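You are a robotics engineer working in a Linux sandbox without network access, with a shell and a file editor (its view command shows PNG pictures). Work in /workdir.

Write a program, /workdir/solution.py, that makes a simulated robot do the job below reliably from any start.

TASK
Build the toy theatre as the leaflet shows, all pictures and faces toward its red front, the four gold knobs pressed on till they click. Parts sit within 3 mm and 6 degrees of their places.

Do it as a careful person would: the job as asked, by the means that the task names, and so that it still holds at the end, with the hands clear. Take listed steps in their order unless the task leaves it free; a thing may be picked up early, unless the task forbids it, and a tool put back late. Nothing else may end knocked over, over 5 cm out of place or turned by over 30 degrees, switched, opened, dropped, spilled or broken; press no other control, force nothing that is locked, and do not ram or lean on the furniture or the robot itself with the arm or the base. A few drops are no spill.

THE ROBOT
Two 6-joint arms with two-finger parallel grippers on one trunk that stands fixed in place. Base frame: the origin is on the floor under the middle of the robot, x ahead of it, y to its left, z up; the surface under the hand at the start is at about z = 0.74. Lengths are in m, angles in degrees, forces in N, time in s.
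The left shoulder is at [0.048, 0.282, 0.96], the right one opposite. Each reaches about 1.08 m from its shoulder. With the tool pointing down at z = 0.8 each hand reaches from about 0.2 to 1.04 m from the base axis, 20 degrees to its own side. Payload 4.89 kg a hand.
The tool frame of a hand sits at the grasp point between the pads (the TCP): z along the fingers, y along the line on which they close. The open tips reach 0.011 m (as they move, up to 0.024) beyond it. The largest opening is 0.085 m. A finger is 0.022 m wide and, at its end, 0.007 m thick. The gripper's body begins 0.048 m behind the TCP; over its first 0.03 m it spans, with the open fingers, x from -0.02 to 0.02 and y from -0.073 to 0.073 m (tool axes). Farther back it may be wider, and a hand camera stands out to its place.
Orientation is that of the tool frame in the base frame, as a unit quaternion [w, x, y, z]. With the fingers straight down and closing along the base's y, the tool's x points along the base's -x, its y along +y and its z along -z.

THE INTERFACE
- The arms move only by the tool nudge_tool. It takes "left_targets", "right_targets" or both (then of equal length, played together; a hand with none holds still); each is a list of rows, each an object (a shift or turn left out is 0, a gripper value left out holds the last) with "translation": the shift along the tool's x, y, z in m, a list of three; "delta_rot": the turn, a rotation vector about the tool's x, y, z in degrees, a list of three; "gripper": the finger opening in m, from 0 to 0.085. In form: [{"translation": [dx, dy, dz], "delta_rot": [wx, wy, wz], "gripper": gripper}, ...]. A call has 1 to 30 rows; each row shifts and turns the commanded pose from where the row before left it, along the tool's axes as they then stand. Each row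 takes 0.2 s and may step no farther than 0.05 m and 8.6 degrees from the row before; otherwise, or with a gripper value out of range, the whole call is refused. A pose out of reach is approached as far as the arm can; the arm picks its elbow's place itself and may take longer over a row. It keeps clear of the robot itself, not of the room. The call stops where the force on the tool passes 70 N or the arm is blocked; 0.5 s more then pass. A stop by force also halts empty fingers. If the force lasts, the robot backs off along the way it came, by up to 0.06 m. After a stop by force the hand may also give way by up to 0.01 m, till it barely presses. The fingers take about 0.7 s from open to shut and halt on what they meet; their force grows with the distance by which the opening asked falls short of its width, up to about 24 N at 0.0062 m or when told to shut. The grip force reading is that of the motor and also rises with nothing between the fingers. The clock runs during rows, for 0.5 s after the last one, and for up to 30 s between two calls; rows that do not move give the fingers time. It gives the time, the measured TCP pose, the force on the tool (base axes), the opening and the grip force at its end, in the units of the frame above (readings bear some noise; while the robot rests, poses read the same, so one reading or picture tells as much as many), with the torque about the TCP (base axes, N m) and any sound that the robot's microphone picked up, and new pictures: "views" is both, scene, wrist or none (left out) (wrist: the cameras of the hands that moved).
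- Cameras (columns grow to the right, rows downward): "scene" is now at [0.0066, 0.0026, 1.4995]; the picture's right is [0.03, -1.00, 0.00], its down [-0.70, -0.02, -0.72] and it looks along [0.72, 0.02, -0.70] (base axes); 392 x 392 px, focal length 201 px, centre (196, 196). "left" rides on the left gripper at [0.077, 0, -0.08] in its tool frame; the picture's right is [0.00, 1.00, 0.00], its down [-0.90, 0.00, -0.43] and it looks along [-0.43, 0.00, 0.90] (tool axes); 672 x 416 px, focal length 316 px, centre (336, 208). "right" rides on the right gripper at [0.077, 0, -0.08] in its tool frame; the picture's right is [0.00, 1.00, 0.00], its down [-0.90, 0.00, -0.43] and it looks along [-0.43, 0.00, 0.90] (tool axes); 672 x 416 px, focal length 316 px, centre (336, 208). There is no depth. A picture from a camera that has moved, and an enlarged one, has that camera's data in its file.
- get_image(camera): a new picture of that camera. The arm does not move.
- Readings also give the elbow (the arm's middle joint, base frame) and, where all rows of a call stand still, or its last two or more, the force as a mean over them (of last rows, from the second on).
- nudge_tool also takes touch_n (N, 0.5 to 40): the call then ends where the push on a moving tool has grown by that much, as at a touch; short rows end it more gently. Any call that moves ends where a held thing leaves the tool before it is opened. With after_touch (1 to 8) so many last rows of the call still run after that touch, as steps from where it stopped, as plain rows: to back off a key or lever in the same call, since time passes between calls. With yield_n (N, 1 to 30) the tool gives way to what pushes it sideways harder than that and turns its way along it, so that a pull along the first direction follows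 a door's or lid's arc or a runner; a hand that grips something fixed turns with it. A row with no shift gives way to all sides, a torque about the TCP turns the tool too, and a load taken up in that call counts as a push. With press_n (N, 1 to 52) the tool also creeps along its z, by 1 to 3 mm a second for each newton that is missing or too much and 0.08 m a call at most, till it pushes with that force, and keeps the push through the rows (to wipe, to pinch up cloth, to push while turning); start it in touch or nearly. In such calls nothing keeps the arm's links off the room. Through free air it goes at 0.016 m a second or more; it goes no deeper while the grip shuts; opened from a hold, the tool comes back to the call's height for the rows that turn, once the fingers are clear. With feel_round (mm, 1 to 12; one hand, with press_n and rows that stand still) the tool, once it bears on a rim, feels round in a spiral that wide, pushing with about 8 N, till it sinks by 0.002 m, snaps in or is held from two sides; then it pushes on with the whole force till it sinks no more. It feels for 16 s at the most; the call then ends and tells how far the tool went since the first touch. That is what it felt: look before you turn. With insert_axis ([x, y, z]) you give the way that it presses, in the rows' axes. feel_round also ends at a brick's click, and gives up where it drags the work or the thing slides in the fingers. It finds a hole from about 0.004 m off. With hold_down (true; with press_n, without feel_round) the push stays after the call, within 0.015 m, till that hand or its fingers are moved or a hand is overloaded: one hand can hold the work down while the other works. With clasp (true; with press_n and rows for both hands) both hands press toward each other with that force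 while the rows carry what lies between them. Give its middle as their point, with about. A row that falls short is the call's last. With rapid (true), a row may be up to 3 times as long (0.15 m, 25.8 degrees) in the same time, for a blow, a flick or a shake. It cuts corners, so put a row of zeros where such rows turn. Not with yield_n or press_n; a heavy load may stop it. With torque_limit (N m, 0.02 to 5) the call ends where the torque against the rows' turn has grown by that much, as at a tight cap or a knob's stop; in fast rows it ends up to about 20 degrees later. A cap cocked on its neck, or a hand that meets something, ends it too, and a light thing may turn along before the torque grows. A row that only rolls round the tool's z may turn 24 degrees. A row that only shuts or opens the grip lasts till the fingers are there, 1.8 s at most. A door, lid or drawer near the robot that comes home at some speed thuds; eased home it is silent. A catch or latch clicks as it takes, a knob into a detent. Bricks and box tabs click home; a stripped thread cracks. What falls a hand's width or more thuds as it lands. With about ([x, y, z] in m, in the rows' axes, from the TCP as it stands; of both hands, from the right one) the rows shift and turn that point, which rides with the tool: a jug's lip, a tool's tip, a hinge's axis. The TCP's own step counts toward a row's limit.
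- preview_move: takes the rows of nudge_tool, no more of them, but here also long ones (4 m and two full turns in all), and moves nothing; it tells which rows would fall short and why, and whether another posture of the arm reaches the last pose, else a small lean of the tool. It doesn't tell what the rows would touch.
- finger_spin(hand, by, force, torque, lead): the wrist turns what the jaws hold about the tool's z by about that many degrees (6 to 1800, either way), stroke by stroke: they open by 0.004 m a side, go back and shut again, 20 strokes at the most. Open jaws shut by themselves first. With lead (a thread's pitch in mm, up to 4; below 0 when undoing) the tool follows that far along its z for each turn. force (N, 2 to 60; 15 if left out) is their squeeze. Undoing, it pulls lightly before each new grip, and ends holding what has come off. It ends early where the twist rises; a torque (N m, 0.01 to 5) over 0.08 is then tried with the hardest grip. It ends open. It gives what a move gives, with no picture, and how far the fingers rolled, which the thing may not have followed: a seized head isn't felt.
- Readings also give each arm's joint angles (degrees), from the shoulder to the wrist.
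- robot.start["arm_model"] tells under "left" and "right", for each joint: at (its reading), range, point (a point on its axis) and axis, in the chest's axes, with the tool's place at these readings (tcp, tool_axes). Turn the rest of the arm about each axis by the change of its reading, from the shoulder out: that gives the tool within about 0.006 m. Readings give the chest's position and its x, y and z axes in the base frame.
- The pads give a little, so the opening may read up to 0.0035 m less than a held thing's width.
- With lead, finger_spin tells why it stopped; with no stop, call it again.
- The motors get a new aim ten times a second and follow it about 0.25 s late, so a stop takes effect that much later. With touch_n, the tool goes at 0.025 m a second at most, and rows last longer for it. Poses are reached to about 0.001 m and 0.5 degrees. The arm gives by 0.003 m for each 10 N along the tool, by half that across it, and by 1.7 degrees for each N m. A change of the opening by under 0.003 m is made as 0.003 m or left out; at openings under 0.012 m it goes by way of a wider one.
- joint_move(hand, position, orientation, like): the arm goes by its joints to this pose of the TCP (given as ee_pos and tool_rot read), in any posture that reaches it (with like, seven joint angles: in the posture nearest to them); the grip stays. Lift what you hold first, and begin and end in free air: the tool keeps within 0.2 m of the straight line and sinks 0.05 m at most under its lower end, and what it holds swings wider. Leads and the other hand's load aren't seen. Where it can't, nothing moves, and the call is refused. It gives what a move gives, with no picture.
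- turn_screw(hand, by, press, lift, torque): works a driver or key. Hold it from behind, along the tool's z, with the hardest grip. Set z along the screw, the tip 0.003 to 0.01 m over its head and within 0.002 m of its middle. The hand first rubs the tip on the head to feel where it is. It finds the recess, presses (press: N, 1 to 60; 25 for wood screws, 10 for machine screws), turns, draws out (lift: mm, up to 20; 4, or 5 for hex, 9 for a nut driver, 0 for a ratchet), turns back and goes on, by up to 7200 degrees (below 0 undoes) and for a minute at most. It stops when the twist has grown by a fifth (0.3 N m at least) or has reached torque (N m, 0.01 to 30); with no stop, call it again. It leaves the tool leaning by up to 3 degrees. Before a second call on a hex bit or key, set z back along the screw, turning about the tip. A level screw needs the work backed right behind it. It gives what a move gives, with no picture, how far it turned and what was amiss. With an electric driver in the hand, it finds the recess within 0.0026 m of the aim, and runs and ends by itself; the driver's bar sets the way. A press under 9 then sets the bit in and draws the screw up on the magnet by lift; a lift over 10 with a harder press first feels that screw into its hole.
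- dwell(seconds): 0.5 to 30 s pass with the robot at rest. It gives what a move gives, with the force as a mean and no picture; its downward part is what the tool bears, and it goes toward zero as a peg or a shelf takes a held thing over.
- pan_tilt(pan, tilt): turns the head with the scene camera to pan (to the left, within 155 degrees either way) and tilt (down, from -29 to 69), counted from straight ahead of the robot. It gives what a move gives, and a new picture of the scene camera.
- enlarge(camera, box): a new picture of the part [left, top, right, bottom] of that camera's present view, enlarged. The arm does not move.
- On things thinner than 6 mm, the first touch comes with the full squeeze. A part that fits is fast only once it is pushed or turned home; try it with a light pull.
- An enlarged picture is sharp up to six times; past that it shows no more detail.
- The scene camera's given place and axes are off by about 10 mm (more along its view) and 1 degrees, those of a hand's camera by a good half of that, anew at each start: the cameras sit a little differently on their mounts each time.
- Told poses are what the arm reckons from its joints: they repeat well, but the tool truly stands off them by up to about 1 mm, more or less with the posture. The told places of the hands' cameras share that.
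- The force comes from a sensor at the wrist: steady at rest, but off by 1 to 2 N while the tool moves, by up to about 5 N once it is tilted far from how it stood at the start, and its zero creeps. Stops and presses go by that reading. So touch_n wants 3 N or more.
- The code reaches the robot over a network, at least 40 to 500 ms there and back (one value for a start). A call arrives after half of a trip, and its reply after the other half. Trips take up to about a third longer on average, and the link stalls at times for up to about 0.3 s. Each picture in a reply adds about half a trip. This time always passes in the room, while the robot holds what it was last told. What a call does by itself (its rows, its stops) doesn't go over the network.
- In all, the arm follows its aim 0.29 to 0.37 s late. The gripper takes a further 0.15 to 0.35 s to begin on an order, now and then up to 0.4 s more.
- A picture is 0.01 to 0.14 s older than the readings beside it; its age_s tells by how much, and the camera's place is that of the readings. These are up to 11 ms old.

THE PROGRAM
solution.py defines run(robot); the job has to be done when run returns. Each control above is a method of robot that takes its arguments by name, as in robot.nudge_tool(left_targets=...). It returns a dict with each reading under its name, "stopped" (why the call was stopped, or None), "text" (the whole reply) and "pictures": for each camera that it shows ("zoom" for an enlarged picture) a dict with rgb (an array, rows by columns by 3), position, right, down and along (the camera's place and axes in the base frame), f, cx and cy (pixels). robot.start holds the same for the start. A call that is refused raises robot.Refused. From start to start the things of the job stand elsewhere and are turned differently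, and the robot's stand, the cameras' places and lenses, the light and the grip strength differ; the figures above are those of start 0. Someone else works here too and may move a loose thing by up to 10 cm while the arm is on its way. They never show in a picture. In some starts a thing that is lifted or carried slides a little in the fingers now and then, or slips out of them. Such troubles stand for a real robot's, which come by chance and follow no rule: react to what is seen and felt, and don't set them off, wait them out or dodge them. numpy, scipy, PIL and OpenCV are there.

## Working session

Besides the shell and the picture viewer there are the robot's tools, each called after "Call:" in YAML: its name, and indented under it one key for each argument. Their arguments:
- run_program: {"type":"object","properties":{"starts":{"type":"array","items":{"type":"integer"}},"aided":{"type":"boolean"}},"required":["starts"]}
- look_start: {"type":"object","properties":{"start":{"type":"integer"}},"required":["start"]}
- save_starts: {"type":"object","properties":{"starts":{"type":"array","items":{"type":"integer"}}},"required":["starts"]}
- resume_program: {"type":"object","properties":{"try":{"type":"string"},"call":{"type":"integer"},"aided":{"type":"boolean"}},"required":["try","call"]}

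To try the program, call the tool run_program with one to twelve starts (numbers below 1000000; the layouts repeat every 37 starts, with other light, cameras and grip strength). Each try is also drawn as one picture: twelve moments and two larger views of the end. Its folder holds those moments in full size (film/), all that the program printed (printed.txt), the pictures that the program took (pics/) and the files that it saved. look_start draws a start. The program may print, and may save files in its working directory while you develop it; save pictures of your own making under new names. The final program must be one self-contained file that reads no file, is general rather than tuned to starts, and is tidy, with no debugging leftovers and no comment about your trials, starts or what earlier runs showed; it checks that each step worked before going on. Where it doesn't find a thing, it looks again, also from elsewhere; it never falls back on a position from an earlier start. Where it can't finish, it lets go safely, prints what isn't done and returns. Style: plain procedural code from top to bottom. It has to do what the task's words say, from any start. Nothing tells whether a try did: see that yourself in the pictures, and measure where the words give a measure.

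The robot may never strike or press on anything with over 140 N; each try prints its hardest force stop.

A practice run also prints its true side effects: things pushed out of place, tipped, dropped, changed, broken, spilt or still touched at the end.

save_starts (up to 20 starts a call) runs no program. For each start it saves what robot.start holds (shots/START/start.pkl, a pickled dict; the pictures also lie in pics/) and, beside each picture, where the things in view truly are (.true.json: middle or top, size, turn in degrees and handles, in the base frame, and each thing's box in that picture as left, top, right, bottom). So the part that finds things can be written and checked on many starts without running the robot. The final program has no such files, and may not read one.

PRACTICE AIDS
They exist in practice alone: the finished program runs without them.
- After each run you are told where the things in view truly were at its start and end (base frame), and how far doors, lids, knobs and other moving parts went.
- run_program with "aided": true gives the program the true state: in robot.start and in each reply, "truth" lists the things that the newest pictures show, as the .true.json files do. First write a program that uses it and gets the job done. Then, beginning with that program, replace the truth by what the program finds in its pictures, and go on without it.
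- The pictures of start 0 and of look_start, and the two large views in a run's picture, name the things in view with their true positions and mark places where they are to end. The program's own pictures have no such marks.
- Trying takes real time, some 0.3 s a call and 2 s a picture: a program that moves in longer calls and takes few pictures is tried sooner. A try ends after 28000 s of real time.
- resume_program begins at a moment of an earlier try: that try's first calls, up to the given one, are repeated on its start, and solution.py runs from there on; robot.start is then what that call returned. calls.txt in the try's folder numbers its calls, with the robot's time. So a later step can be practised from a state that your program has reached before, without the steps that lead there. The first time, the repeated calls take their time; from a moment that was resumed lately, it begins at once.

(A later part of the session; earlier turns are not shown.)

```bash
cd /workdir; cat src/d_survey.py src/e_plan.py src/y_main.py
```

```text
# ---------------------------------------------------------------- looking over the table

SEARCHES = {
    "stage": {"angles": range(0, 180, 4), "flips": (0, 180), "spread": (6, 6, 0, 0, 0, 2)},
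    "leaflet": {"angles": range(-115, -64, 5), "spread": (8, 8, 0, 0, 0, 4), "count": 6},
    "left rack": {"angles": range(-180, 0, 4), "spread": (5, 5, 0, 0, 0, 2)},
    "right rack": {"angles": range(-180, 0, 4), "spread": (5, 5, 0, 0, 0, 2)},
    **{name: {"angles": range(0, 180, 3), "spread": (10, 3, 0, 0, 0, 1.5)} for name in ("gable", "back bar")},
    **{name: {"spread": (4, 4, 0, 0, 0, 0)} for name in PEGS},
    **{f"knob {k}": {"spread": (3, 3, 0, 0, 0, 0), "count": 8} for k in (1, 2, 3, 4)},
}


def wake(robot):
    link.update(robot=robot, walls=[], heard="", part=None, tried=[], table=shift(0.2, -0.7, TABLE) @ turn(z=-90))
    note(robot.start)
    for hand, state in hands.items():
        state.update(true=np.eye(4), white=np.ones(3, np.float32), load=None)
        state["mount"] = inverse(state["tool"]) @ told_pose(robot.start["pictures"][hand])
        state["view"] = view_of(hand, robot.start["pictures"][hand])


def overview(wander=0.0):
    """Pictures of the whole table from above; both hands pass high over it side by side."""
    views = []
    for hand in hands:
        park(hand)
        fingers(hand, 0)
    for x, lean in ((0.42, 10), (0.60, 5), (0.78, 0)):
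        for hand, state in hands.items():
            aside = wander * chance.uniform(-1, 1, 3)
            travel(hand, shift(x + aside[0], 0.22 * state["side"] + aside[1], 1.10) @ turn(y=lean)
                   @ turn(z=600 * aside[2]) @ DOWN)
            views.append(photo(hand))
    for hand in hands:
        park(hand)
    return views


def balance_white(views):
    for hand, state in hands.items():
        pixels = np.concatenate([v["image"][::4, ::4].reshape(-1, 3) for v in views if v["hand"] == hand]).astype(np.float32)
        grey = pixels[(pixels.min(1) > 50) & (pixels.min(1) > 0.78 * pixels.max(1))]
        state["white"] = 1 / np.median(grey / grey.mean(1, keepdims=True), 0)


def find_standing(name, views):
    """Enters a thing that stands on the table, if the pictures show it well enough."""
    found = spot(name, views, **SEARCHES[name])
    if not found or found[0][1] < 0.62:
        return False
    if name in things:
        relocate(name, found[0][0])
    else:
        things[name] = {"pose": found[0][0]}
        for part, (x, y) in IN_RACK.get(name, {}).items():
            things[part] = {"pose": pose_of(name) @ mm(x, y, 6), "on": name}
    return True


def shown_colours(views, points, normal, bodies):
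    """The colour labels at those of the points that the pictures show, weighted by how squarely they do."""
    votes = np.zeros(DARK + 1)
    for view in views:
        eye, pixels = view["camera"][:3, 3], project(view, points)
        rays = (points - eye) / length(points - eye)[:, None]
        shown = in_frame(view, pixels) & (cast(eye, rays, bodies + view["grippers"])[0] > length(points - eye) - 0.001)
        np.add.at(votes, lookup(develop(view)["labels"], pixels), shown * np.maximum(-rays @ normal - 0.1, 0))
    return votes


def sort_bars(views):
    """Of the loose bars, the gable is the one whose arch shows bare wood."""
    loose = [name for name in ("gable", "back bar") if name in things and not things[name].get("seat")]
    rim = np.array([(x, 0, z) for x, z in arc(88, 42, 10, 35, 145, 24)]) / 1000
    woods = [shown_colours(views, carry(pose_of(name), rim), pose_of(name)[:3, 2], []) for name in loose]
    woods = [votes[WOOD] / (votes[WOOD] + votes[BLUE] + 1) for votes in woods]
    if len(loose) == 2 and woods[1] > woods[0]:
        things["gable"], things["back bar"] = things["back bar"], things["gable"]


def find_stars():
    """Looks at the gable from its sides until it is clear which is the blue one, its front."""
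    sides, views = [pose_of("gable"), pose_of("gable") @ turn(z=180)], []
    face = np.array([(x, -2, z) for x in range(-60, 61, 6) for z in range(16, 38, 4)]) / 1000
    nearest_first = sorted(hands, key=lambda hand: length(shoulder(hand) - middle_of("gable")))
    for slant, hand, bearing in itertools.product((40, 25), nearest_first, (60, -60, 120, -120, 90, -90)):
        if go(hand, view_from(middle_of("gable"), 0.33, heading(sides[0]) + bearing, slant)):
            views.append(photo(hand))
            bodies = [(shape_of(name), pose_of(name)) for name in things]
            votes = [shown_colours(views, carry(side, face), -side[:3, 1], bodies) for side in sides]
            blue = [vote[BLUE] - vote[WOOD] for vote in votes]
            if abs(blue[0] - blue[1]) > 18:
                things["gable"]["pose"] = sides[np.argmax(blue)]
                return
    raise RuntimeError("the gable's stars were not found")


def survey():
    """Finds the table and all things on it, and calibrates both cameras on the way."""
    things.clear()
    views = overview()
    balance_white(views)
    for attempt in range(3):
        found = spot("stage", views, **SEARCHES["stage"], among=1)
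        if found and found[0][1] > 0.55:
            break
        views += overview(0.04)
    else:
        raise RuntimeError("the stage was not found")
    things["stage"] = {"pose": found[0][0]}
    calibrate(views)
    link["table"] = find_table(views)
    things["other work"] = {"pose": link["table"]}
    link["walls"] = [inverse(link["table"])[axis] * -1 + [0, 0, 0, far] for axis, far in ((0, 0.02), (1, 0.72))]
    if not find_standing("leaflet", views):
        things["leaflet"] = {"pose": shift(pose_of("stage")[0, 3] + 0.1, pose_of("stage")[1, 3], TABLE) @ turn(z=-90)}
    for hand, state in hands.items():
        for bearing, slant in ((-30, 35), (60, 15), (-30, 5), (-120, 15)):
            if go(hand, drawn_in(hand, view_from(middle_of("stage"), 0.33, bearing * state["side"], slant))):
                views.append(photo(hand))
        park(hand)
    calibrate(views)
    find_standing("leaflet", views)
    for attempt in range(3):
        if any(name not in things for name in SEARCHES):
            newest = overview(0.04) if attempt else views
            for name in [name for name in SEARCHES if name not in things]:
                find_standing(name, newest)
    sort_bars(views)
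# ---------------------------------------------------------------- where parts go and how they are held

def seat(kind, x, y, z, depth, on=()):
    return {"kind": kind, "pose": mm(x, y, z), "depth": depth / 1000, "on": on}


FOOT, POST_FOOT = STAGE_TOP - SOCKET, 6
SEATS = {
    **{name: seat(name, x, y, STAGE_TOP, PEG) for name, (x, y) in PEGS.items()},
    **{name: seat("curtain" if "curtain" in name else name, *SLOTS[name][:2], FOOT, SOCKET)
       for name in ("hill", "toadstool", "apple tree", "fir", "left curtain", "right curtain", "backdrop")},
    **{place + " post": seat("post", x, y, POST_FOOT, STAGE_TOP - POST_FOOT) for place, (x, y) in HOLES.items()},
    "back bar": seat("back bar", 0, 65, POST_FOOT + 145, 18, ("back left post", "back right post")),
    "gable": seat("gable", 0, -65, POST_FOOT + 145, 18, ("front left post", "front right post")),
    **{place + " knob": seat("knob", x, y, POST_FOOT + 155, 8, (place + " post",)) for place, (x, y) in HOLES.items()},
}
ROUND = (*PEGS, "post", "knob")
EITHER_WAY = ("back bar",)
STANDS = (*PEGS, "knob", "gable", "back bar")
LEANS = (0, 12, -12, 18, -18, 24, -24, 30, -30, 36, -36, 45, -45, 55, -55)
ALL_ROUND, BY_FACES, BY_EDGES = range(0, 360, 15), (0, 180), (90, 270)


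def grips(spins, width, deep, *points, cost=0.0, most=55):
    """Ways to hold a thing: the width between the pads, how far the tips reach past the grip points, the points."""
    return [{"spins": spins, "width": width, "deep": deep, "point": point, "cost": cost + 0.08 * (rank > 0), "most": most}
            for rank, point in enumerate(points)]


GRIPS = {
    **{name: grips(ALL_ROUND, 24, 9, (0, 0, 11)) + grips(ALL_ROUND, 20.5, 6, (0, 0, 41), cost=0.5) for name in PEGS},
    "knob": grips(ALL_ROUND, 18, 4, (0, 0, 8)),
    "post": grips(ALL_ROUND, 14, 15, (0, 0, 128), (0, 0, 138)),
    "toadstool": grips(BY_FACES, 4, 13, (0, 0, 42)),
    "hill": grips(BY_FACES, 4, 13, (0, 0, 41), (-35, 0, 39), (35, 0, 39)),
    "fir": grips(BY_FACES, 4, 15, (0, 0, 84)),
    "apple tree": grips(BY_FACES, 4, 15, (0, 0, 92)),
    "curtain": grips(BY_FACES, 4, 15, (0, 0, 117)) + grips(BY_EDGES, 40, 15, (0, 0, 117), cost=0.5),
    "backdrop": grips(BY_FACES, 4, 15, (0, 0, 108), (-30, 0, 108), (30, 0, 108)),
    "back bar": grips(BY_FACES, 22, 5, (0, 0, 6), (-25, 0, 6), (25, 0, 6)),
    "gable": grips(BY_FACES, 4, 15, (0, 0, 35), (-20, 0, 35), (20, 0, 35)),
    "stage": grips(ALL_ROUND, 5, 3, (*PEGS["wizard"], STAGE_TOP + 7), most=12),
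}


def sitter(label):
    return next((name for name in things if things[name].get("seat") == label), None)


def seat_pose(label):
    """Where a part belongs: on the stage as it stands, and over the pins that it goes on."""
    pose = pose_of("stage") @ SEATS[label]["pose"]
    pins = np.array([carry(pose_of(sitter(post)), np.array([0, 0, 0.16])) for post in SEATS[label]["on"] if sitter(post)])
    if len(pins) and len(pins) == len(SEATS[label]["on"]):
        pose[:2, 3] = pins.mean(0)[:2]
    if len(pins) == 2:
        pose[:3, :3] = turn(z=math.degrees(math.atan2(*(pins[1] - pins[0])[1::-1])))[:3, :3]
    return pose


def alike(kind, pose):
    """The poses in which a part does as well as in this one."""
    return [pose @ turn(z=spin) for spin in (ALL_ROUND if kind in ROUND else BY_FACES if kind in EITHER_WAY else (0,))]


def upright(pose):
    return shift(*pose[:3, 3]) @ turn(z=heading(pose))


def in_rack(name):
    return things[name].get("on") in IN_RACK


def pick_pose(name, width):
    """A flat has play in its rack; it is taken leaning toward the robot, which saves reach."""
    return upright(pose_of(name)) @ turn(x=2.2) if in_rack(name) and width == 4 else pose_of(name)


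def openings(width):
    """To take a thing and to let it go."""
    return (38 if width == 4 else width + 18) / 1000, max(width + 9, 14) / 1000


def spare_reach(hand, tool, rise_by=0.05):
    return min(posture(hand, tool)[0], posture(hand, above(tool, rise_by))[0])


def ease(hand, tool, opening, rise_by, around):
    """How freely the hand can come down to this pose from so far above: 1 at best, below 0 not at all."""
    spare = spare_reach(hand, tool, rise_by)
    if spare < 0.005 or abs(posture(hand, tool)[1]) > 265 or lowest(tool, opening) < TABLE + 0.0005:
        return -1.0
    near = {**around, "points": around["points"][around["points"][:, 2] > lowest(tool, opening) - 0.001]}
    room = clearance(hand, tool, opening, near, floor=TABLE - 0.02)
    if room > 0.002:
        room = min(room, clearance(hand, above(tool, rise_by), opening, around))
    return min(room / 0.014, 1) - 0.3 * max(0, 1 - spare / 0.03) if room > 0.002 else -1.0


def grasps(kind, pose_for, most=55):
    """Tool poses at a thing, with their cost: the closing line level, the tips clear of what it rests on."""
    for grip, lean in itertools.product(GRIPS[kind], LEANS):
        width, pose, tools = grip["width"] / 1000, pose_for(grip["width"]), []
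        floor = carry(pose, SHAPES[kind]["corners"])[:, 2].min() + 0.002
        for spin in grip["spins"] if abs(lean) <= min(most, grip["most"]) else ():
            tool = pose @ mm(*grip["point"]) @ turn(z=spin) @ turn(y=lean) @ DOWN
            tool = tool @ shift(z=grip["deep"] / 1000 - fingertip(width))
            if abs(tool[2, 1]) < 0.1 and tool[2, 2] < -0.5:
                tools.append(shift(z=max(0, floor - lowest(tool, width))) @ tool)
        if tools:
            yield {"tools": tools, "width": grip["width"], "pose": pose,
                   "cost": grip["cost"] + 0.25 * (lean / 45) ** 2 + 0.25 * (tilt(tools[0] @ DOWN) / 45) ** 2}


def tried(hand, tool):
    """What it counts against a grasp that much the same one has been used before."""
    return 0.3 * sum(earlier == hand and np.abs(pose - tool)[:3, :3].max() < 0.15 and length((pose - tool)[:3, 3]) < 0.012
                     for earlier, pose in link["tried"])


def rise_over(name, tool):
    return max(top_of(name) + 0.025, TRAVEL_FLOOR) - lowest(tool, 0.02)


def plan_carry(name, goals, along=()):
    """The best hand and grasp to take a thing to one of the goal poses; other things may go along with it."""
    best = {"worth": -0.9}
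    here, there = ({hand: obstacles(hand, [name, *left_out], True) for hand in hands}
                   for left_out in ((), along))
    for grasp in sorted(grasps(kind_of(name), lambda width: pick_pose(name, width)), key=lambda g: g["cost"]):
        wide, narrow = openings(grasp["width"])
        for hand in hands:
            if 1 - grasp["cost"] <= best["worth"]:
                return best
            picks = [(ease(hand, tool, wide, rise_over(name, tool), here[hand])
                      - 0.0003 * abs(posture(hand, tool)[1]) - tried(hand, tool), k) for k, tool in enumerate(grasp["tools"])]
            for worth, k in sorted(picks, reverse=True)[:1 if kind_of(name) in ROUND else 4]:
                hold = inverse(grasp["tools"][k]) @ grasp["pose"]
                for goal in goals if worth > -0.5 else ():
                    tool = goal @ inverse(hold)
                    end = ease(hand, tool, narrow, 0.05, there[hand])
                    total = min(worth, end - 0.0003 * abs(posture(hand, tool)[1])) + 0.1 * (worth + end - 2) - grasp["cost"]
                    if end > -0.5 and total > best["worth"]:
                        best = {"worth": total, "hand": hand, "name": name, "hold": hold, "reach": inverse(hold),
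                                "goal": goal, "width": grasp["width"], "wide": wide, "firm": True}
    return best


def free_parts(label):
    free = [name for name in things if kind_of(name) == SEATS[label]["kind"] and not things[name].get("seat")]
    if not free:
        raise RuntimeError(f"the part for the {label} was not found")
    return free


def plan_seat(label):
    """The best plan for any free part of the kind that goes there; without one, it names no hand."""
    kind = SEATS[label]["kind"]
    free = free_parts(label)
    plans = [{"name": name, **plan_carry(name, alike(kind, seat_pose(label)))} for name in free]
    worths = [plan["worth"] for plan in plans]
    if label == "left curtain" and len(free) == 2:
        worths = [min(worth, plan_carry(name, [seat_pose("right curtain")])["worth"]) + 0.1 * worth
                  for worth, name in zip(worths, free[::-1])]
    return plans[np.argmax(worths)]
# ---------------------------------------------------------------- the job

def fetch(label):
    """Takes up the part for a seat; one that stands badly is first set in a better place."""
    fallen = [name for name in free_parts(label) if things[name].get("fallen")]
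    if fallen:
        return take_up(fallen[0], label)
    if label == "gable":
        find_stars()
    plan = plan_seat(label)
    name, goals = plan["name"], alike(SEATS[label]["kind"], seat_pose(label))
    if on_the_table(name) and (plan["worth"] < 0.25 or plan["width"] != GRIPS[kind_of(name)][0]["width"]):
        spots = [place for place in free_spots(name, theatre_site())
                 if imagine(name, place, lambda name: plan_carry(name, goals))["worth"] > plan["worth"] + 0.25]
        if set_aside(name, spots):
            plan = plan_seat(label)
    return pick_up(plan) if "hand" in plan else take_up(name, label)


def work_on(label):
    """Brings a part into its seat and finishes it there."""
    for _ in range(12):
        hand, name = holder(), sitter(label)
        if name and things[name]["done"]:
            return
        if name:
            link["part"] = name
            (turn_to_front if name in PEGS else press_knob)(name)
            things[name]["done"] = True
        elif not hand:
            fetch(label)
        elif hands[hand]["plan"].get("mishaps", 0) > 1:
            put_back(hand)
        elif not hands[hand]["plan"]["firm"]:
            hand_over(hand, label)
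        else:
            name = hands[hand]["load"]
            insert(hand, label)
            tool = hands[hand]["tool"]
            let_go(hand)
            check_seated(hand, name, label)
            straighten(hand, name, label, tool)
    raise RuntimeError(f"the {label} gets no nearer to its seat")


def clear_hands():
    """After a mishap: finds out what the hands still hold, and draws them up and away."""
    for hand, state in hands.items():
        send(hand, [{}] * 3)
        if state["load"] and state["opening"] > 0.0012:
            state["plan"]["mishaps"] = state["plan"].get("mishaps", 0) + 1
        else:
            state["load"] = None
        if lowest(state["tool"], state["opening"], load_of(hand)) < TABLE + 0.22:
            if not state["load"]:
                fingers(hand, min(state["opening"] + 0.008, 0.085))
            rise(hand, 0.06)
    if link["part"] in PARTS and link["part"] in things and not holder():
        lose(link["part"])


def still_there(name, views):
    """A thing that the pictures hardly show is taken to be where it was."""
    views = best_views(name, views, pose_of(name), 5)
    hidden = sum(template(view, name, pose_of(name), 20)["size"] for view in views) < 60
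    return hidden or refit(name, views, 0.5 if things[name].get("on") else 0.6)


def look_again():
    """Looks over the table; what is not where it was is searched for."""
    views = overview()
    for name in BASES:
        if name not in things or not still_there(name, views):
            find_standing(name, views)
    for name in PARTS:
        if name in things and not (holder() and name == link["part"]) and not still_there(name, views):
            lose(name)
    for name in [name for name in PARTS if name not in things]:
        look_for(name, views)


def works(step, *arguments):
    """Runs a step and tells whether it went through without a mishap."""
    try:
        step(*arguments)
    except Exception as mishap:
        print("Mishap:", mishap)
        return False
    return True


def persist(step, *arguments):
    """Runs a step; after a mishap it looks over the table again and has another go. Tells whether it worked."""
    for attempt in range(7):
        if attempt and not works(clear_hands):
            continue
        if (attempt or any(name not in things for name in PARTS)) and not works(look_again):
            continue
        link["part"] = hands[holder()]["load"] if holder() else None
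        if works(step, *arguments):
            return True
    return False


def unfinished():
    return [label for label in SEATS if not (sitter(label) and things[sitter(label)]["done"])]


def build():
    """Works through the leaflet. It goes on past a part that sits but could not be finished, and stops at a gap."""
    persist(make_room)
    passed_over = []
    for _ in range(2 * len(SEATS)):
        label = next((label for label in unfinished() if label not in passed_over), None)
        if label and not persist(work_on, label):
            passed_over.append(label)
            if not sitter(label) or not works(clear_hands):
                return


def withdraw():
    if holder():
        put_back(holder())
    for hand in hands:
        park(hand)


def run(robot):
    wake(robot)
    if works(survey) or works(survey):
        build()
    not_done = unfinished()
    if not works(withdraw) and works(clear_hands):
        works(withdraw)
    print("Not done: " + ", ".join(not_done) if not_done else "The theatre is built.")
```

```bash
cd /workdir; cat src/f_skills.py src/z_debug.py
```

```text
# ---------------------------------------------------------------- measuring at the stage

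PADS = shift(z=0.012)
IN_HAND = [(slid, 0.3, slid, 0.3, turned, 0.3) for slid, turned in ((0.6, 0.5), (3, 2.5), (9, 9))]
IN_SEAT = (0.8, 0.8, 3, 1.5, 1.5, 1)
SWAY = {"post": (0.3, 0.3, 0.2, 0.35, 0.35, 0), **{name: (0.7, 0.7, 0.2, 0.2, 0.1, 0.3) for name in ("gable", "back bar")}}
ASIDE = ((0, 0), (0, 0), (1.3, 0), (-1.3, 0), (0, 1.3), (0, -1.3), (2, 1), (-2, -1), (-1, 2), (1, -2))


def camera_doubts(views):
    """The first view is that of the working hand; the others are tied to it through the stage."""
    return [unknown((0.3, 0.3, 0.4, 0.05, 0.05, 0.05) if view is views[0] else (0.8, 0.8, 0.8, 0.15, 0.15, 0.15),
                    views=[view]) for view in views]


def supports(label):
    return [sitter(post) for post in SEATS[label]["on"]]


def measure(name, label, views, spreads, pivot=np.eye(4)):
    """Fits the stage, the part and what it goes on to the pictures; returns the part's likeness.

    The part is looked for within each of the spreads; a wider one has to fit clearly better to be believed.
    """
    frame = [n for n in things if things[n].get("seat") and kind_of(n) in SWAY and n != name and supports(label)]
    for part in frame:
        things[part]["pose"] = pose_of("stage") @ SEATS[things[part]["seat"]]["pose"]
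    fits = [seek("stage", views, pose_of("stage"), (k, k, 0, 0, 0, k / 3), others=frame) for k in (0.8, 2.5)]
    pose, score = fits[int(fits[1][1] > fits[0][1] + 0.04)]
    if score < 0.45:
        raise RuntimeError("the stage is not where it was")
    relocate("stage", pose)
    unknowns, found = [unknown((1.5, 1.5, 0, 0, 0, 0.5), riders("stage")), *camera_doubts(views)], []
    for view in views:
        change = seek("stage", [view], pose, (0.7, 0.7, 0, 0, 0, 0.1), others=frame)[0] @ inverse(pose)
        found += [matches(view, n, change @ pose_of(n), 4) for n in ("stage", *frame)]
    for slack in (6, 2):
        solve(found, unknowns, slack)
    for post in supports(label):
        things[post]["pose"] = seek(post, views, pose_of(post), np.multiply(SWAY["post"], 0.7))[0]
    unknowns += [unknown(SWAY[kind_of(n)], [n]) for n in frame]
    fits = [seek(name, views, pose_of(name), spread, pivot) for spread in spreads]
    sizes = np.array([sum(template(view, name, pose, 60)["size"] for view in views) + 1 for pose, _ in fits])
    best = np.argmax([score for _, score in fits] * np.minimum(sizes / sizes[0] + 0.1, 1) - 0.05 * np.arange(len(fits)))
    things[name]["pose"] = fits[best][0]
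    adjust(views, [name, "stage", *frame], [unknown(spreads[min(best, 1)], [name], pivot=pivot), *unknowns], (4, 3))
    return seen(name, views)


def watched(name):
    """The point that the second camera aims at and the size of its picture."""
    form = shape_of(name)
    return carry(pose_of(name), form["middle"] * 0.5), max(0.13, 1.7 * form["radius"])


def doubt(name, label, views):
    """How far off (mm) the part's foot may be once it is measured in these views; its size in the first tells little."""
    sheets = [template(view, n, pose_of(n), 90) for view in views for n in (name, "stage", *supports(label))]
    own = sheets[0]["view"] = dict(views[0])
    found = [{**s, "pixels": project(s["view"], carry(pose_of(s["name"]), s["points"]))} for s in sheets if len(s["points"])]
    errors = solve(found, [unknown((3, 3, 3, 2, 2, 2), [name]), unknown((0.3, 0.3, 3, 0, 0, 0), views=[own]),
                           *camera_doubts(views)], 2, rounds=1)[0]
    half = shape_of(name)["corners"][:, 0].max() * 17.5 * (kind_of(name) not in ROUND)
    return length(errors * [1, 1, 0.5, 0.3, 0.3 + 0.5 * half, half])


def lookout(hand, name, label, stay=True):
    """Brings the idle hand to where its camera shows best how the part stands to its seat."""
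    idle, (target, size) = other(hand), watched(name)
    here, around, own = hands[idle]["tool"], obstacles(idle), framing(hand, hands[hand]["tool"], target, 1.0)
    work = [shift(z=-height_over(name, label)) @ hands[hand]["tool"]] * bool(hands[hand]["load"])
    for tool in work:
        around["arm"] = np.concatenate([around["arm"], arm_balls(hand, tool)])
    options = []
    for tool in [here, *[view_from(target, *way) for way in itertools.product((0.3, 0.4), range(0, 360, 20), (30, 50, 65))]]:
        if ((stay or length((tool - here)[:3, 3]) > 0.1) and reaches(idle, tool, 0.01) and abs(posture(idle, tool)[1]) < 200 and lowest(tool, 0) > TRAVEL_FLOOR
                and clearance(idle, tool, hands[idle]["opening"], around) > 0.025):
            view = framing(idle, tool, target, size)
            own["grippers"] = view["grippers"]
            options.append((doubt(name, label, [own, view]) * (0.8 if tool is here else 1), tool))
    for _, tool in sorted(options, key=lambda option: option[0])[:12]:
        if (tool is hands[idle]["tool"] or go(idle, tool, 30)) and (not work or joints_allow(hand, work)):
            return fingers(idle, 0)
    park(idle)


def both_views(hand, name):
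    return [photo(hand), photo(other(hand), *watched(name))]


def misfit(name, label):
    """How a part stands to its seat: sideways and upward (mm, at its worst end), tilt and turn (degrees)."""
    off = inverse(seat_pose(label)) @ pose_of(name)
    round_one, half = kind_of(name) in ROUND, shape_of(name)["corners"][:, 0].max()
    ends = carry(off, np.outer((-1, 1), (0 if round_one else half, 0, 0)))
    spin = abs(wrap(heading(off)))
    return (1000 * length(off[:2, 3]), 1000 * ends[:, 2].max(), tilt(off),
            0 if round_one else min(spin, 180 - spin) if name in EITHER_WAY else spin)


def sits_right(name, label):
    return np.less(misfit(name, label), (2.8, 3.5, 5.5, 5)).all()


# ---------------------------------------------------------------- taking and placing

def refit(name, views, least, loose=3):
    """Takes over a thing's exact place if the pictures show it that well near where it was; tells whether they do."""
    pose, stands = pose_of(name), tilt(pose_of(name)) < 10
    if in_rack(name) and kind_of(name) == "post":
        spread = (1.5, 1.5, 0.3, *[0.3 if len(views) == 1 else 2.5] * 2, 0)
    elif in_rack(name):
        pose, spread = upright(pose), (1.5, 1.5, 0.3, 2.5, 0.3, 0.5)
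    elif things[name].get("on"):
        spread = IN_SEAT
    else:
        spread = (loose, loose, 0, 0, 0, 0 if kind_of(name) in ROUND and stands else loose / 2)
    level = inverse(pose) @ (upright(pose) if stands else shift(*middle_of(name)))
    pose, score = seek(name, views, pose, spread, level)
    if score > least:
        relocate(name, pose)
        adjust(views, [name], [unknown(np.array(spread) / 2, riders(name), pivot=level)], (4, 3))
    return score > least


def look_at(hand, name, loose=3):
    """Checks from close by that a thing is still there."""
    if not refit(name, [photo(hand)], 0.4 if things[name].get("fallen") else 0.5, loose):
        raise RuntimeError(f"the {name} is not where it was")


def gripping(hand, width, slack=3):
    return max(width - 0.8 - slack, 1.2) < 1000 * hands[hand]["opening"] < width + slack


def take_hold(plan):
    """Comes down on a thing and shuts the fingers on it."""
    if "hand" not in plan:
        raise RuntimeError("no hand has room and reach for the move")
    hand, name, width, wide = (plan[key] for key in ("hand", "name", "width", "wide"))
    tool = pick_pose(name, width) @ plan["reach"]
    link.update(part=name, tried=[*link["tried"], (hand, tool)])
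    fingers(hand, wide)
    if ease(hand, tool, wide, 0.05, obstacles(hand, [name])) < 0.9:
        park(other(hand))
    travel(hand, above(tool, rise_over(name, tool)))
    look_at(hand, name)
    come_down(hand, above(pick_pose(name, width) @ plan["reach"], 0.004 * plan.get("shallow", 0)))
    if plan.get("shallow"):
        growth = (fingertip(width / 1000) - fingertip(wide)) * -tool[2, 2]
        slide(hand, way_up(tool) * -(0.007 + growth), 0.001, touch_n=4)
        slide(hand, way_up(tool) * (0.0012 + growth))
    fingers(hand, 0)
    if not gripping(hand, width) and not (things[name].get("fallen") and gripping(hand, width, 14)):
        raise RuntimeError(f"the fingers missed the {name}")
    relocate(name, pick_pose(name, width))
    hands[hand]["plan"] = {**plan, "start": pose_of(name)}


def centre_load(hand):
    """The pads centre what they hold: it can only slide and turn in their plane."""
    state = hands[hand]
    slip = inverse(PADS) @ state["hold"] @ inverse(state["plan"]["hold"]) @ PADS
    slip = shift(slip[0, 3], 0, slip[2, 3]) @ turn(y=rotation_of(slip)[1])
    state["hold"] = state["rest"] = PADS @ slip @ inverse(PADS) @ state["plan"]["hold"]
    things[state["load"]]["pose"] = state["tool"] @ state["hold"]


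def pick_up(plan):
    take_hold(plan)
    hand, name, plan = plan["hand"], plan["name"], hands[plan["hand"]]["plan"]
    hands[hand].update(load=name, hold=inverse(hands[hand]["tool"]) @ pose_of(name))
    things[name], link["heard"] = {"pose": pose_of(name)}, ""
    centre_load(hand)
    stopped = slide(hand, (0, 0, 0.02), 0.003) or slide(hand, (0, 0, 0.015), 0.008)
    if not plan["firm"]:
        plan["width"] = max(1000 * hands[hand]["opening"] + 1, 4)
    if stopped or not gripping(hand, plan["width"]):
        raise RuntimeError(stopped or f"the {name} slipped out")


def let_go(hand):
    """Opens the fingers and draws them up; a thin thing first comes to rest between them."""
    state = hands[hand]
    state["load"] = None
    if state["plan"]["width"] == 4:
        send(hand, [{"gripper": 0.007}, *[{}] * 5])
    fingers(hand, openings(state["plan"]["width"])[1])
    rise(hand, max(0.045, top_of(state["plan"]["name"]) + 0.015 - lowest(state["tool"], 0)))


def measure_held(hand, label):
    state, name = hands[hand], hands[hand]["load"]
    if not gripping(hand, state["plan"]["width"]):
        raise RuntimeError(f"the {name} slipped out")
    spreads = np.multiply(IN_HAND, (1, 1, 1, 1, 0.2 if kind_of(name) == "knob" else 0.5 if name in PEGS else 1, 1))
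    things[name]["pose"] = state["tool"] @ state["rest"]
    if measure(name, label, both_views(hand, name), spreads, inverse(state["rest"]) @ PADS) < 0.4:
        raise RuntimeError(f"the {name} is not seen in the hand")
    hold = state["hold"] = inverse(state["tool"]) @ pose_of(name)
    if length(carry(hold, shape_of(name)["corners"]) - carry(state["rest"], shape_of(name)["corners"])).max() > 0.002:
        centre_load(hand)
        state["hold"] = hold


def line_up(hand, label, height, aside):
    """Holds the part that high over its seat; returns how far it had to be moved sideways."""
    goal, name, hold = seat_pose(label), hands[hand]["load"], hands[hand]["hold"]
    off = inverse(goal) @ pose_of(name)
    spin = heading(off) if kind_of(name) in ROUND else 180 * (abs(heading(off)) > 90)
    goal = goal @ mm(*aside) @ shift(z=height) @ turn(z=spin)
    if not reaches(hand, goal @ inverse(hold), 0.001):
        raise RuntimeError(f"the {name} is out of reach as it is held")
    moved = length((goal - pose_of(name))[:2, 3])
    settle(hand, goal @ inverse(hold), hold[:3, 3])
    return moved


def height_over(name, label):
    return pose_of(name)[2, 3] - seat_pose(label)[2, 3]


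def push_down(hand, force, **options):
    send(hand, [{}] * 8, press_n=force, insert_axis=(-hands[hand]["tool"][2, :3]).tolist(), **options)


def insert(hand, label):
    """Carries the held part over its seat, lines it up by both cameras and lowers it in."""
    name, depth, planned = hands[hand]["load"], SEATS[label]["depth"], hands[hand]["plan"]["hold"]
    around, opening = obstacles(hand, (), True), openings(hands[hand]["plan"]["width"])[1]
    sight = (seat_pose(label)[:3, 3] - shoulder(other(hand))) * [1, 1, 0]
    tool = max((pose @ inverse(planned) for pose in alike(kind_of(name), seat_pose(label))),
               key=lambda tool: ease(hand, tool, opening, 0.05, around) - 0.0003 * abs(posture(hand, tool)[1])
               + 0.3 * (kind_of(name) == "knob") * (abs(tool[:3, 0] @ sight) + 0.1 * tool[:3, 0] @ sight) / length(sight))
    travel(hand, shift(z=depth + 0.028) @ tool @ planned @ inverse(hands[hand]["hold"]))
    lookout(hand, name, label)
    measure_held(hand, label)
    for aside in ASIDE:
        for _ in range(3):
            line_up(hand, label, depth + 0.003, aside)
            measure_held(hand, label)
            if line_up(hand, label, depth + 0.003, aside) < 0.0016:
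                break
        slide(hand, (0, 0, -height_over(name, label)), 0.001, touch_n=7)
        if height_over(name, label) > depth - 0.003 and kind_of(name) != "post" and not supports(label):
            push_down(hand, 8, feel_round=3)
        felt = height_over(name, label)
        measure_held(hand, label)
        if max(felt, misfit(name, label)[1] / 1000) < depth - 0.004:
            return
        rise(hand, depth + 0.005 - height_over(name, label))
    raise RuntimeError(f"the {name} did not go in")


def check_seated(hand, name, label):
    """Looks whether the part, now let go, sits in its place."""
    expected = inverse(pose_of("stage")) @ shift(z=-height_over(name, label)) @ upright(pose_of(name))
    spread = np.multiply(IN_SEAT, (1, 1, 1, 0.3, 0.3, 0) if kind_of(name) == "knob" else 1)
    for attempt in range(3):
        things[name].update(on="stage", pose=pose_of("stage") @ expected)
        if attempt:
            lookout(hand, name, label, stay=False)
        score = measure(name, label, both_views(hand, name), [spread * (0.6, 0.6, 0.2, 0.6, 0.6, 0.6), spread * 2])
        if score > 0.5 and sits_right(name, label):
            break
    else:
        raise RuntimeError(f"the {name} does not sit right")
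    if supports(label):
        things[name]["pose"] = shift(z=-height_over(name, label)) @ upright(pose_of(name))
    things[name].update(seat=label, done=name not in PEGS and (kind_of(name) != "knob" or clicked()))


def straighten(hand, name, label, tool):
    """A flat has play in its slot. One that tips too far is taken again from the same tool pose and let go anew."""
    for _ in range(8):
        lean = math.radians(tilt(pose_of(name)))
        if hands[hand]["plan"]["width"] != 4 or supports(label) or lean * (shape_of(name)["middle"][2] - 0.008) < 0.0023:
            return
        fingers(hand, 0.025)
        come_down(hand, tool)
        fingers(hand, 0)
        let_go(hand)
        check_seated(hand, name, label)


def clicked():
    return "snap" in link["heard"] or "click" in link["heard"]


def press_knob(name):
    """Pushes on the knob's top with the shut fingers, harder and harder, until it clicks."""
    top, around = shift(*carry(pose_of(name), np.array([0, 0, 0.02]))), {h: obstacles(h, [name], True) for h in hands}
    options = [(hand, top @ turn(z=spin) @ turn(y=lean) @ DOWN @ shift(z=-fingertip(0)))
               for hand in hands for spin in ALL_ROUND for lean in LEANS[:7]]
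    hand, tool = max(options, key=lambda o: ease(*o, 0, 0.03, around[o[0]]) - (tilt(o[1] @ DOWN) / 35) ** 2
                     - 0.001 * length(rotation_of(inverse(hands[o[0]]["tool"]) @ o[1])) - length((hands[o[0]]["tool"] - o[1])[:3, 3]))
    fingers(hand, 0)
    travel(hand, shift(z=0.02) @ tool)
    come_down(hand, shift(z=0.008) @ tool)
    slide(hand, (0, 0, -0.015), 0.001, touch_n=5)
    if abs(hands[hand]["tool"][2, 3] - tool[2, 3]) > 0.0055:
        raise RuntimeError(f"the {name} was not felt on its post")
    for force in (15, 25, 35, 45, 52, 52):
        if not clicked():
            push_down(hand, force)
    rise(hand, 0.03)
    if not clicked():
        raise RuntimeError(f"the {name} did not click")


# ---------------------------------------------------------------- turning the dolls

def facing(name, view):
    """The doll's heading by its three white buttons, or None if the picture does not show them."""
    foot = pose_of(name)[:3, 3]
    angles = math.atan2(*(view["camera"][:3, 3] - foot)[1::-1]) + np.radians(np.arange(-75, 75.1, 0.5))
    heights = np.arange(1, 31, 0.25)
    radii = np.interp(heights, (14, 29), (12.3, 9.6))[:, None]
    skin = np.stack([radii * np.cos(angles), radii * np.sin(angles), heights[:, None] + 0 * angles], -1) / 1000
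    colours = cv2.remap(view["image"] * hands[view["hand"]]["white"], project(view, foot + skin).astype(np.float32),
                        None, cv2.INTER_LINEAR)
    white = colours.min(2) / (colours.max(2) + 20)
    out = np.hypot(*np.meshgrid(np.radians(np.arange(-17, 17.1, 0.5)) * 11.6, np.arange(-3.5, 3.6, 0.25)))
    disc, ring = out < 2.1, (out > 2.3) & (out < 3.5)
    fit = cv2.filter2D(white, -1, disc / disc.sum() - ring / ring.sum())
    fits = np.stack([fit[np.abs(heights - z) <= 2, 30:-30] for z in (9, 16, 23)])
    row, column = np.unravel_index(fits.sum(0).argmax(), fits.shape[1:])
    if fits[:, row, column].min() < 0.08 or fits[:, row, column].mean() < 0.16:
        return None
    return math.degrees(angles[30 + column]) + 90


def turn_to_front(name):
    """Finds a doll's buttons from above and turns it on its peg, by the head, until it faces the front."""
    def at_head(angle, up=0.0):
        place = carry(pose_of(name), np.array([0, 0, 0.033 + fingertip(0.02) + up]))
        return shift(*place) @ turn(z=heading(pose_of("stage")) + angle + 90) @ DOWN

    def look(angle):
        angle = min((a for a in range(-180, 180, 5) if reaches(hand, at_head(a, 0.045), 0.003)),
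                    key=lambda a: abs(wrap(a - angle)))
        travel(hand, at_head(angle, 0.045))
        view = photo(hand, middle_of(name), 0.075)
        things[name]["pose"], score = seek(name, [view], pose_of(name), (1, 1, 0.2, 0.3, 0.3, 0))
        adjust([view], [name], [unknown((1, 1, 0.2, 0.5, 0.5, 0), [name])], (8, 5))
        if score < 0.35:
            raise RuntimeError(f"the {name} is not on its peg")
        return facing(name, view)

    def stroke_is_free(first, last):
        ends = [coordinates(hand, at_head(angle)) for angle in (first, last)]
        return abs(ends[0][5] - ends[1][5]) < abs(first - last) + 5 and all(
            reaches(hand, tool, 0.003) and clearance(hand, tool, 0.032, around) > 0.003
            for tool in [at_head(first), *between(*ends, 1, 12)])

    hand = max(hands, key=lambda h: min(max(posture(h, at_head(a, 0.045))[0] for a in (0, 90)), 0.02) - 0.01 * parked(h))
    if max(posture(hand, at_head(a, 0.045))[0] for a in (0, 90)) < 0.004:
        raise RuntimeError(f"the {name} is out of reach")
    park(other(hand))
    fingers(hand, 0.032)
    around = obstacles(hand, [name])
    for _ in range(6):
        found = next((f for f in map(look, (0, 90, 180, -90, 45, 135, -135, -45)) if f is not None), None)
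        if found is None:
            raise RuntimeError(f"the {name}'s buttons were not found")
        off = wrap(found - heading(pose_of("stage")))
        if abs(off) < 2:
            return
        strokes = [(last + off * share, last) for share in (1, 0.5, 0.25) for last in sorted(range(-180, 180, 15), key=abs)]
        first, last = next((stroke for stroke in strokes if stroke_is_free(*stroke)), (None, None))
        if first is None:
            raise RuntimeError(f"no room to turn the {name}")
        travel(hand, at_head(first, 0.045))
        come_down(hand, at_head(first))
        fingers(hand, 0)
        glide(hand, hands[hand]["tool"] @ turn(z=first - last))
        fingers(hand, 0.032)
        rise(hand, 0.045)
    raise RuntimeError(f"the {name} does not face the front")
import pickle, time, traceback, base64, zlib
_log=open("log.txt","w"); _n={"calls":0,"t":0,"pic":0,"depth":0}
def L(*a): _log.write(f"[{_n['calls']} {_n['t']:.0f} {time.process_time():.0f}] "+" ".join(str(x) for x in a)+"\n"); _log.flush()
def _f(x,d=1): return np.round(np.array(x,float),d).tolist()
class _Robot:
    def __init__(s,r): s.r=r; s.start=r.start; s.Refused=r.Refused
    def __getattr__(s,k):
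        def call(**kw):
            rep=getattr(s.r,k)(**kw); _n["calls"]+=1; _n["t"]=rep.get("time_s",_n["t"])
            if "truth" in rep and rep.get("pictures"): _n["truth"]=_n.get("truth",[])[-5:]+[rep["truth"]]
            if k=="preview_move":
                _n["pv"]=_n.get("pv",0)+1
                if _n["pv"]==1 or "would fall short" in rep["text"]: L("   preview",rep["text"].replace("\n"," | ")[:330])
                return rep
            if "feel_round" in kw: L("   feel",[l.split(":")[-1] for l in rep["text"].splitlines() if "first touch" in l],(rep.get("stopped") or "").split(":")[1:2]); return rep
            heard=[l for l in rep["text"].splitlines() if "heard" in l]
            if rep.get("stopped") or heard:
                h="left" if "left_targets" in kw else "right"
                L("   stop:",(rep.get("stopped") or "").replace("stopped in ","").replace(" hand)",")")[:44],heard,_f(rep.get(h+"_ee_pos",0),4),_f(rep.get(h+"_contact_force",0)))
            return rep
        return call
def _draw(view,names):
    im=view["image"].copy()
    for n in names:
        sh=template(view,n,pose_of(n),150)
        for q in project(view,carry(pose_of(n),sh["points"])):
            cv2.circle(im,(int(round(q[0]*16)),int(round(q[1]*16))),8,(0,255,255) if n==names[0] else (255,0,255),-1,cv2.LINE_8,4)
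    return im
def _save(tag,views,names):
    global chance
    keep=chance; chance=np.random.default_rng(0)
    cv2.imwrite(f"o{_n['calls']:04d}_{tag.replace(' ','')}.jpg",np.hstack([_draw(v,names) for v in views])[:,:,::-1]); chance=keep
def _slim(v): return {**{k:v[k] for k in ("hand","told","camera","f","centre","image")},"grippers":[([k for k,g in gripper_shapes.items() if g is f][0]/1000,t) for f,t in v["grippers"]]}
def _state(): return {"lost":dict(lost),"things":{k:dict(v) for k,v in things.items()},"hands":{h:{k:v for k,v in s.items() if k!="view"} for h,s in hands.items()},"link":{k:v for k,v in link.items() if k not in("robot","views")}}
def _wrap(name,before=None,after=None):
    f=globals()[name]
    def g(*a,**k):
        c=before(*a,**k) if before else None
        try: r=f(*a,**k)
        except Exception as e:
            if not getattr(e,"told",0):
                L("!!",name,e if isinstance(e,RuntimeError) else "Traceback "+" / ".join(traceback.format_exc().splitlines()[-7:])[:700]); e.told=1
            raise
        if after: after(r,c,*a,**k)
        return r
    globals()[name]=g
def _m_before(name,label,views,spread,pivot=np.eye(4)):
    pickle.dump({**_state(),"views":[_slim(v) for v in views],"args":(name,label,spread,pivot)},open(f"m{_n['calls']:04d}.pkl","wb"))
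    return pose_of(name),pose_of("stage")
def _m_after(r,c,name,label,views,spread,pivot=None):
    off=inverse(seat_pose(label))@pose_of(name); d=inverse(c[0])@pose_of(name); s=inverse(c[1])@pose_of("stage")
    L(f"  meas {r:.2f} off",_f(off[:3,3]*1000),_f(rotation_of(off@turn(z=-heading(off)*(kind_of(name) in ROUND)))),"chg",_f(d[:3,3]*1000),_f(rotation_of(d)),"stage",_f([*s[:2,3]*1000,heading(s)]))
    _save(name,views,[name,"stage",*supports(label)])
_wrap("measure",_m_before,_m_after)
_last={}
_wrap("photo",None,lambda r,c,*a,**k:_last.update(view=r,views=_last.get("views",[])[-3:]+[r]))
def _l_after(r,c,hand,name,*a):
    d=inverse(c)@pose_of(name); L(f"  look {seen(name,[_last['view']]):.2f}",_f(d[:3,3]*1000),_f(rotation_of(d))); _save("look"+name,[_last["view"]],[name])
_wrap("look_at",lambda h,n,*a:pose_of(n),_l_after)
_wrap("take_hold",lambda p:"hand" in p and L(" plan",p["name"],p["hand"],f"lean {tilt(pose_of(p['name'])@p['reach']@DOWN):.0f} worth {p['worth']:.2f} w {p['width']}"+" loose"*(not p['firm'])+" shallow"*bool(p.get('shallow'))),lambda r,c,p:L("  grip",_f(hands[p["hand"]]["opening"]*1000),_f(hands[p["hand"]]["force"])))
def _p_before(label):
    L("==",label); pickle.dump(_state(),open(f"s{_n['calls']:04d}.pkl","wb"))
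_wrap("work_on",_p_before)
_wrap("make_room",lambda:_p_before("room"))
_wrap("look_again",lambda:L("-- look again"),lambda r,c:L("   missing",[n for n in [*SEARCHES,*IN_RACK["left rack"],*IN_RACK["right rack"]] if n not in things]))
_wrap("drag",lambda b,h,w:L(" drag",b,h,_f(w*1000)))
_wrap("put_down",lambda h,g:L(" put down",_f(g[:2,3],3),_f(heading(g)),"tilt",_f(tilt(g),0),"lean",_f(tilt(g@inverse(hands[h]["hold"])@DOWN),0)))
def _truth(mid):
    T=[t for ts in _n.get("truth",[]) for t in ts if "centre" in t]
    if T:
        t=min(T[::-1],key=lambda t:length(np.array(t["centre"])-mid)); return t["name"],_f((mid-t["centre"])*1000)
def _s_after(r,c,name,views,*a):
    L(f"  search {name} {len(views)}v {r[1]:.2f}",_f(carry(r[0],shape_of(name)["middle"]),3),"up",_f(r[0][2,:3],2))
_wrap("search",lambda n,V,g:pickle.dump({**_state(),"views":[_slim(v) for v in V],"name":n,"guesses":g},open(f"q{_n['calls']:04d}.pkl","wb")),_s_after)
def _e_before(name,views,pose): pickle.dump({**_state(),"views":[_slim(v) for v in views],"name":name,"pose":pose},open(f"e{_n['calls']:04d}.pkl","wb"))
def _e_after(r,c,name,views,pose):
    L("  enter",name,{k:v for k,v in things[name].items() if k!="pose"},_f(middle_of(name),3),"up",_f(pose_of(name)[2,:3],2),"low",_f(1000*(cloud_of(name)[:,2].min()-TABLE)),_truth(middle_of(name)))
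    _save("enter"+name,best_views(name,views,pose,3),[name])
_wrap("enter",_e_before,_e_after)
_wrap("look_for",None,lambda r,c,name,views:name in things or (L("  not found",name),pickle.dump({**_state(),"views":[_slim(v) for v in views],"name":name},open(f"n{_n['calls']:04d}.pkl","wb"))))
_wrap("take_up",lambda n,l:(L(" take up",n),pickle.dump({**_state(),"args":(n,l)},open(f"t{_n['calls']:04d}.pkl","wb"))))
_wrap("let_go",lambda h:L("  let go"))
_wrap("rake",lambda n:L(" rake",n))
_wrap("plan_raking",None,lambda r,c,n:L("  rake plan",r[0],_f(r[1][:3,3],3),"lean",_f(tilt(r[1]@DOWN),0),"way",_f(r[2]*1000,0)))
_wrap("hand_over",lambda g,l:(L(" hand over from",g),pickle.dump({**_state(),"args":(g,l)},open(f"h{_n['calls']:04d}.pkl","wb"))))
_wrap("put_back",lambda h:(L(" put back",h),pickle.dump({**_state(),"args":(h,)},open(f"b{_n['calls']:04d}.pkl","wb"))))
def _h_after(r,c,giver):
    name=hands[giver]["load"]; d=inverse(c)@pose_of(name); V=_last["views"][-2:]
    L(f"  in hand {seen(name,V):.2f}",_f(d[:3,3]*1000),_f(rotation_of(d)),_truth(middle_of(name))); _save("hand"+name,V,[name])
    pickle.dump({**_state(),"views":[_slim(v) for v in V],"args":(giver,c)},open(f"i{_n['calls']:04d}.pkl","wb"))
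_wrap("measure_in_hand",lambda g:pose_of(hands[g]["load"]),_h_after)
def _f_after(r,c,name,view):
    L("  facing",None if r is None else _f(wrap(r-heading(pose_of("stage"))))); _save("face"+name,[view],[name])
    pickle.dump({**_state(),"views":[_slim(view)],"args":(name,)},open(f"f{_n['calls']:04d}.pkl","wb"))
_wrap("facing",None,_f_after)
_wrap("overview",None,lambda r,c,*a:pickle.dump({**_state(),"views":[_slim(v) for v in r],"truth":_n.get("truth")},open(f"v{_n['calls']:04d}.pkl","wb")))
def _g_after(r,c,hand,*stops,**k):
    miss=length(hands[hand]["tool"][:3,3]-stops[-1][:3,3])
    if miss>0.005: L("   short",hand,_f(miss*1000),"goal",_f(coordinates(hand,stops[-1]),3),"at",_f(coordinates(hand,hands[hand]["tool"]),3))
    if hands[hand]["load"] and "step" not in k: L("   carry low point",_f([1000*(lowest(s,0,load_of(hand))-TABLE) for s in stops],0))
_wrap("glide",None,_g_after)
for _k in ("go","travel","insert","check_seated","pick_up","press_knob","turn_to_front","set_aside","fetch","loose_takes","best_move","move","clear_hands","survey","send"): _wrap(_k)
_run=run
def run(robot):
    if RESUME:
        S=pickle.loads(zlib.decompress(base64.b64decode(RESUME))); _n["calls"]=S["calls"]
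        def _wake(r):
            things.update(S["things"]); lost.update(S.get("lost",{})); link.update(S["link"],robot=r)
            for h in hands: hands[h].update(S["hands"][h],view={"f":316.3,"centre":np.array([335.5,207.5]),"image":np.zeros((416,672,3),np.uint8),"hand":h})
        globals().update(wake=_wake,survey=lambda:None)
        globals()["SEATS_ALL"]=dict(SEATS)
    try: _run(_Robot(robot))
    except Exception: L(traceback.format_exc()); import builtins; builtins.print("TRACEBACK")
    L("end"); pickle.dump(_state(),open("end.pkl","wb"))
def print(*a): L("print",*a)
```

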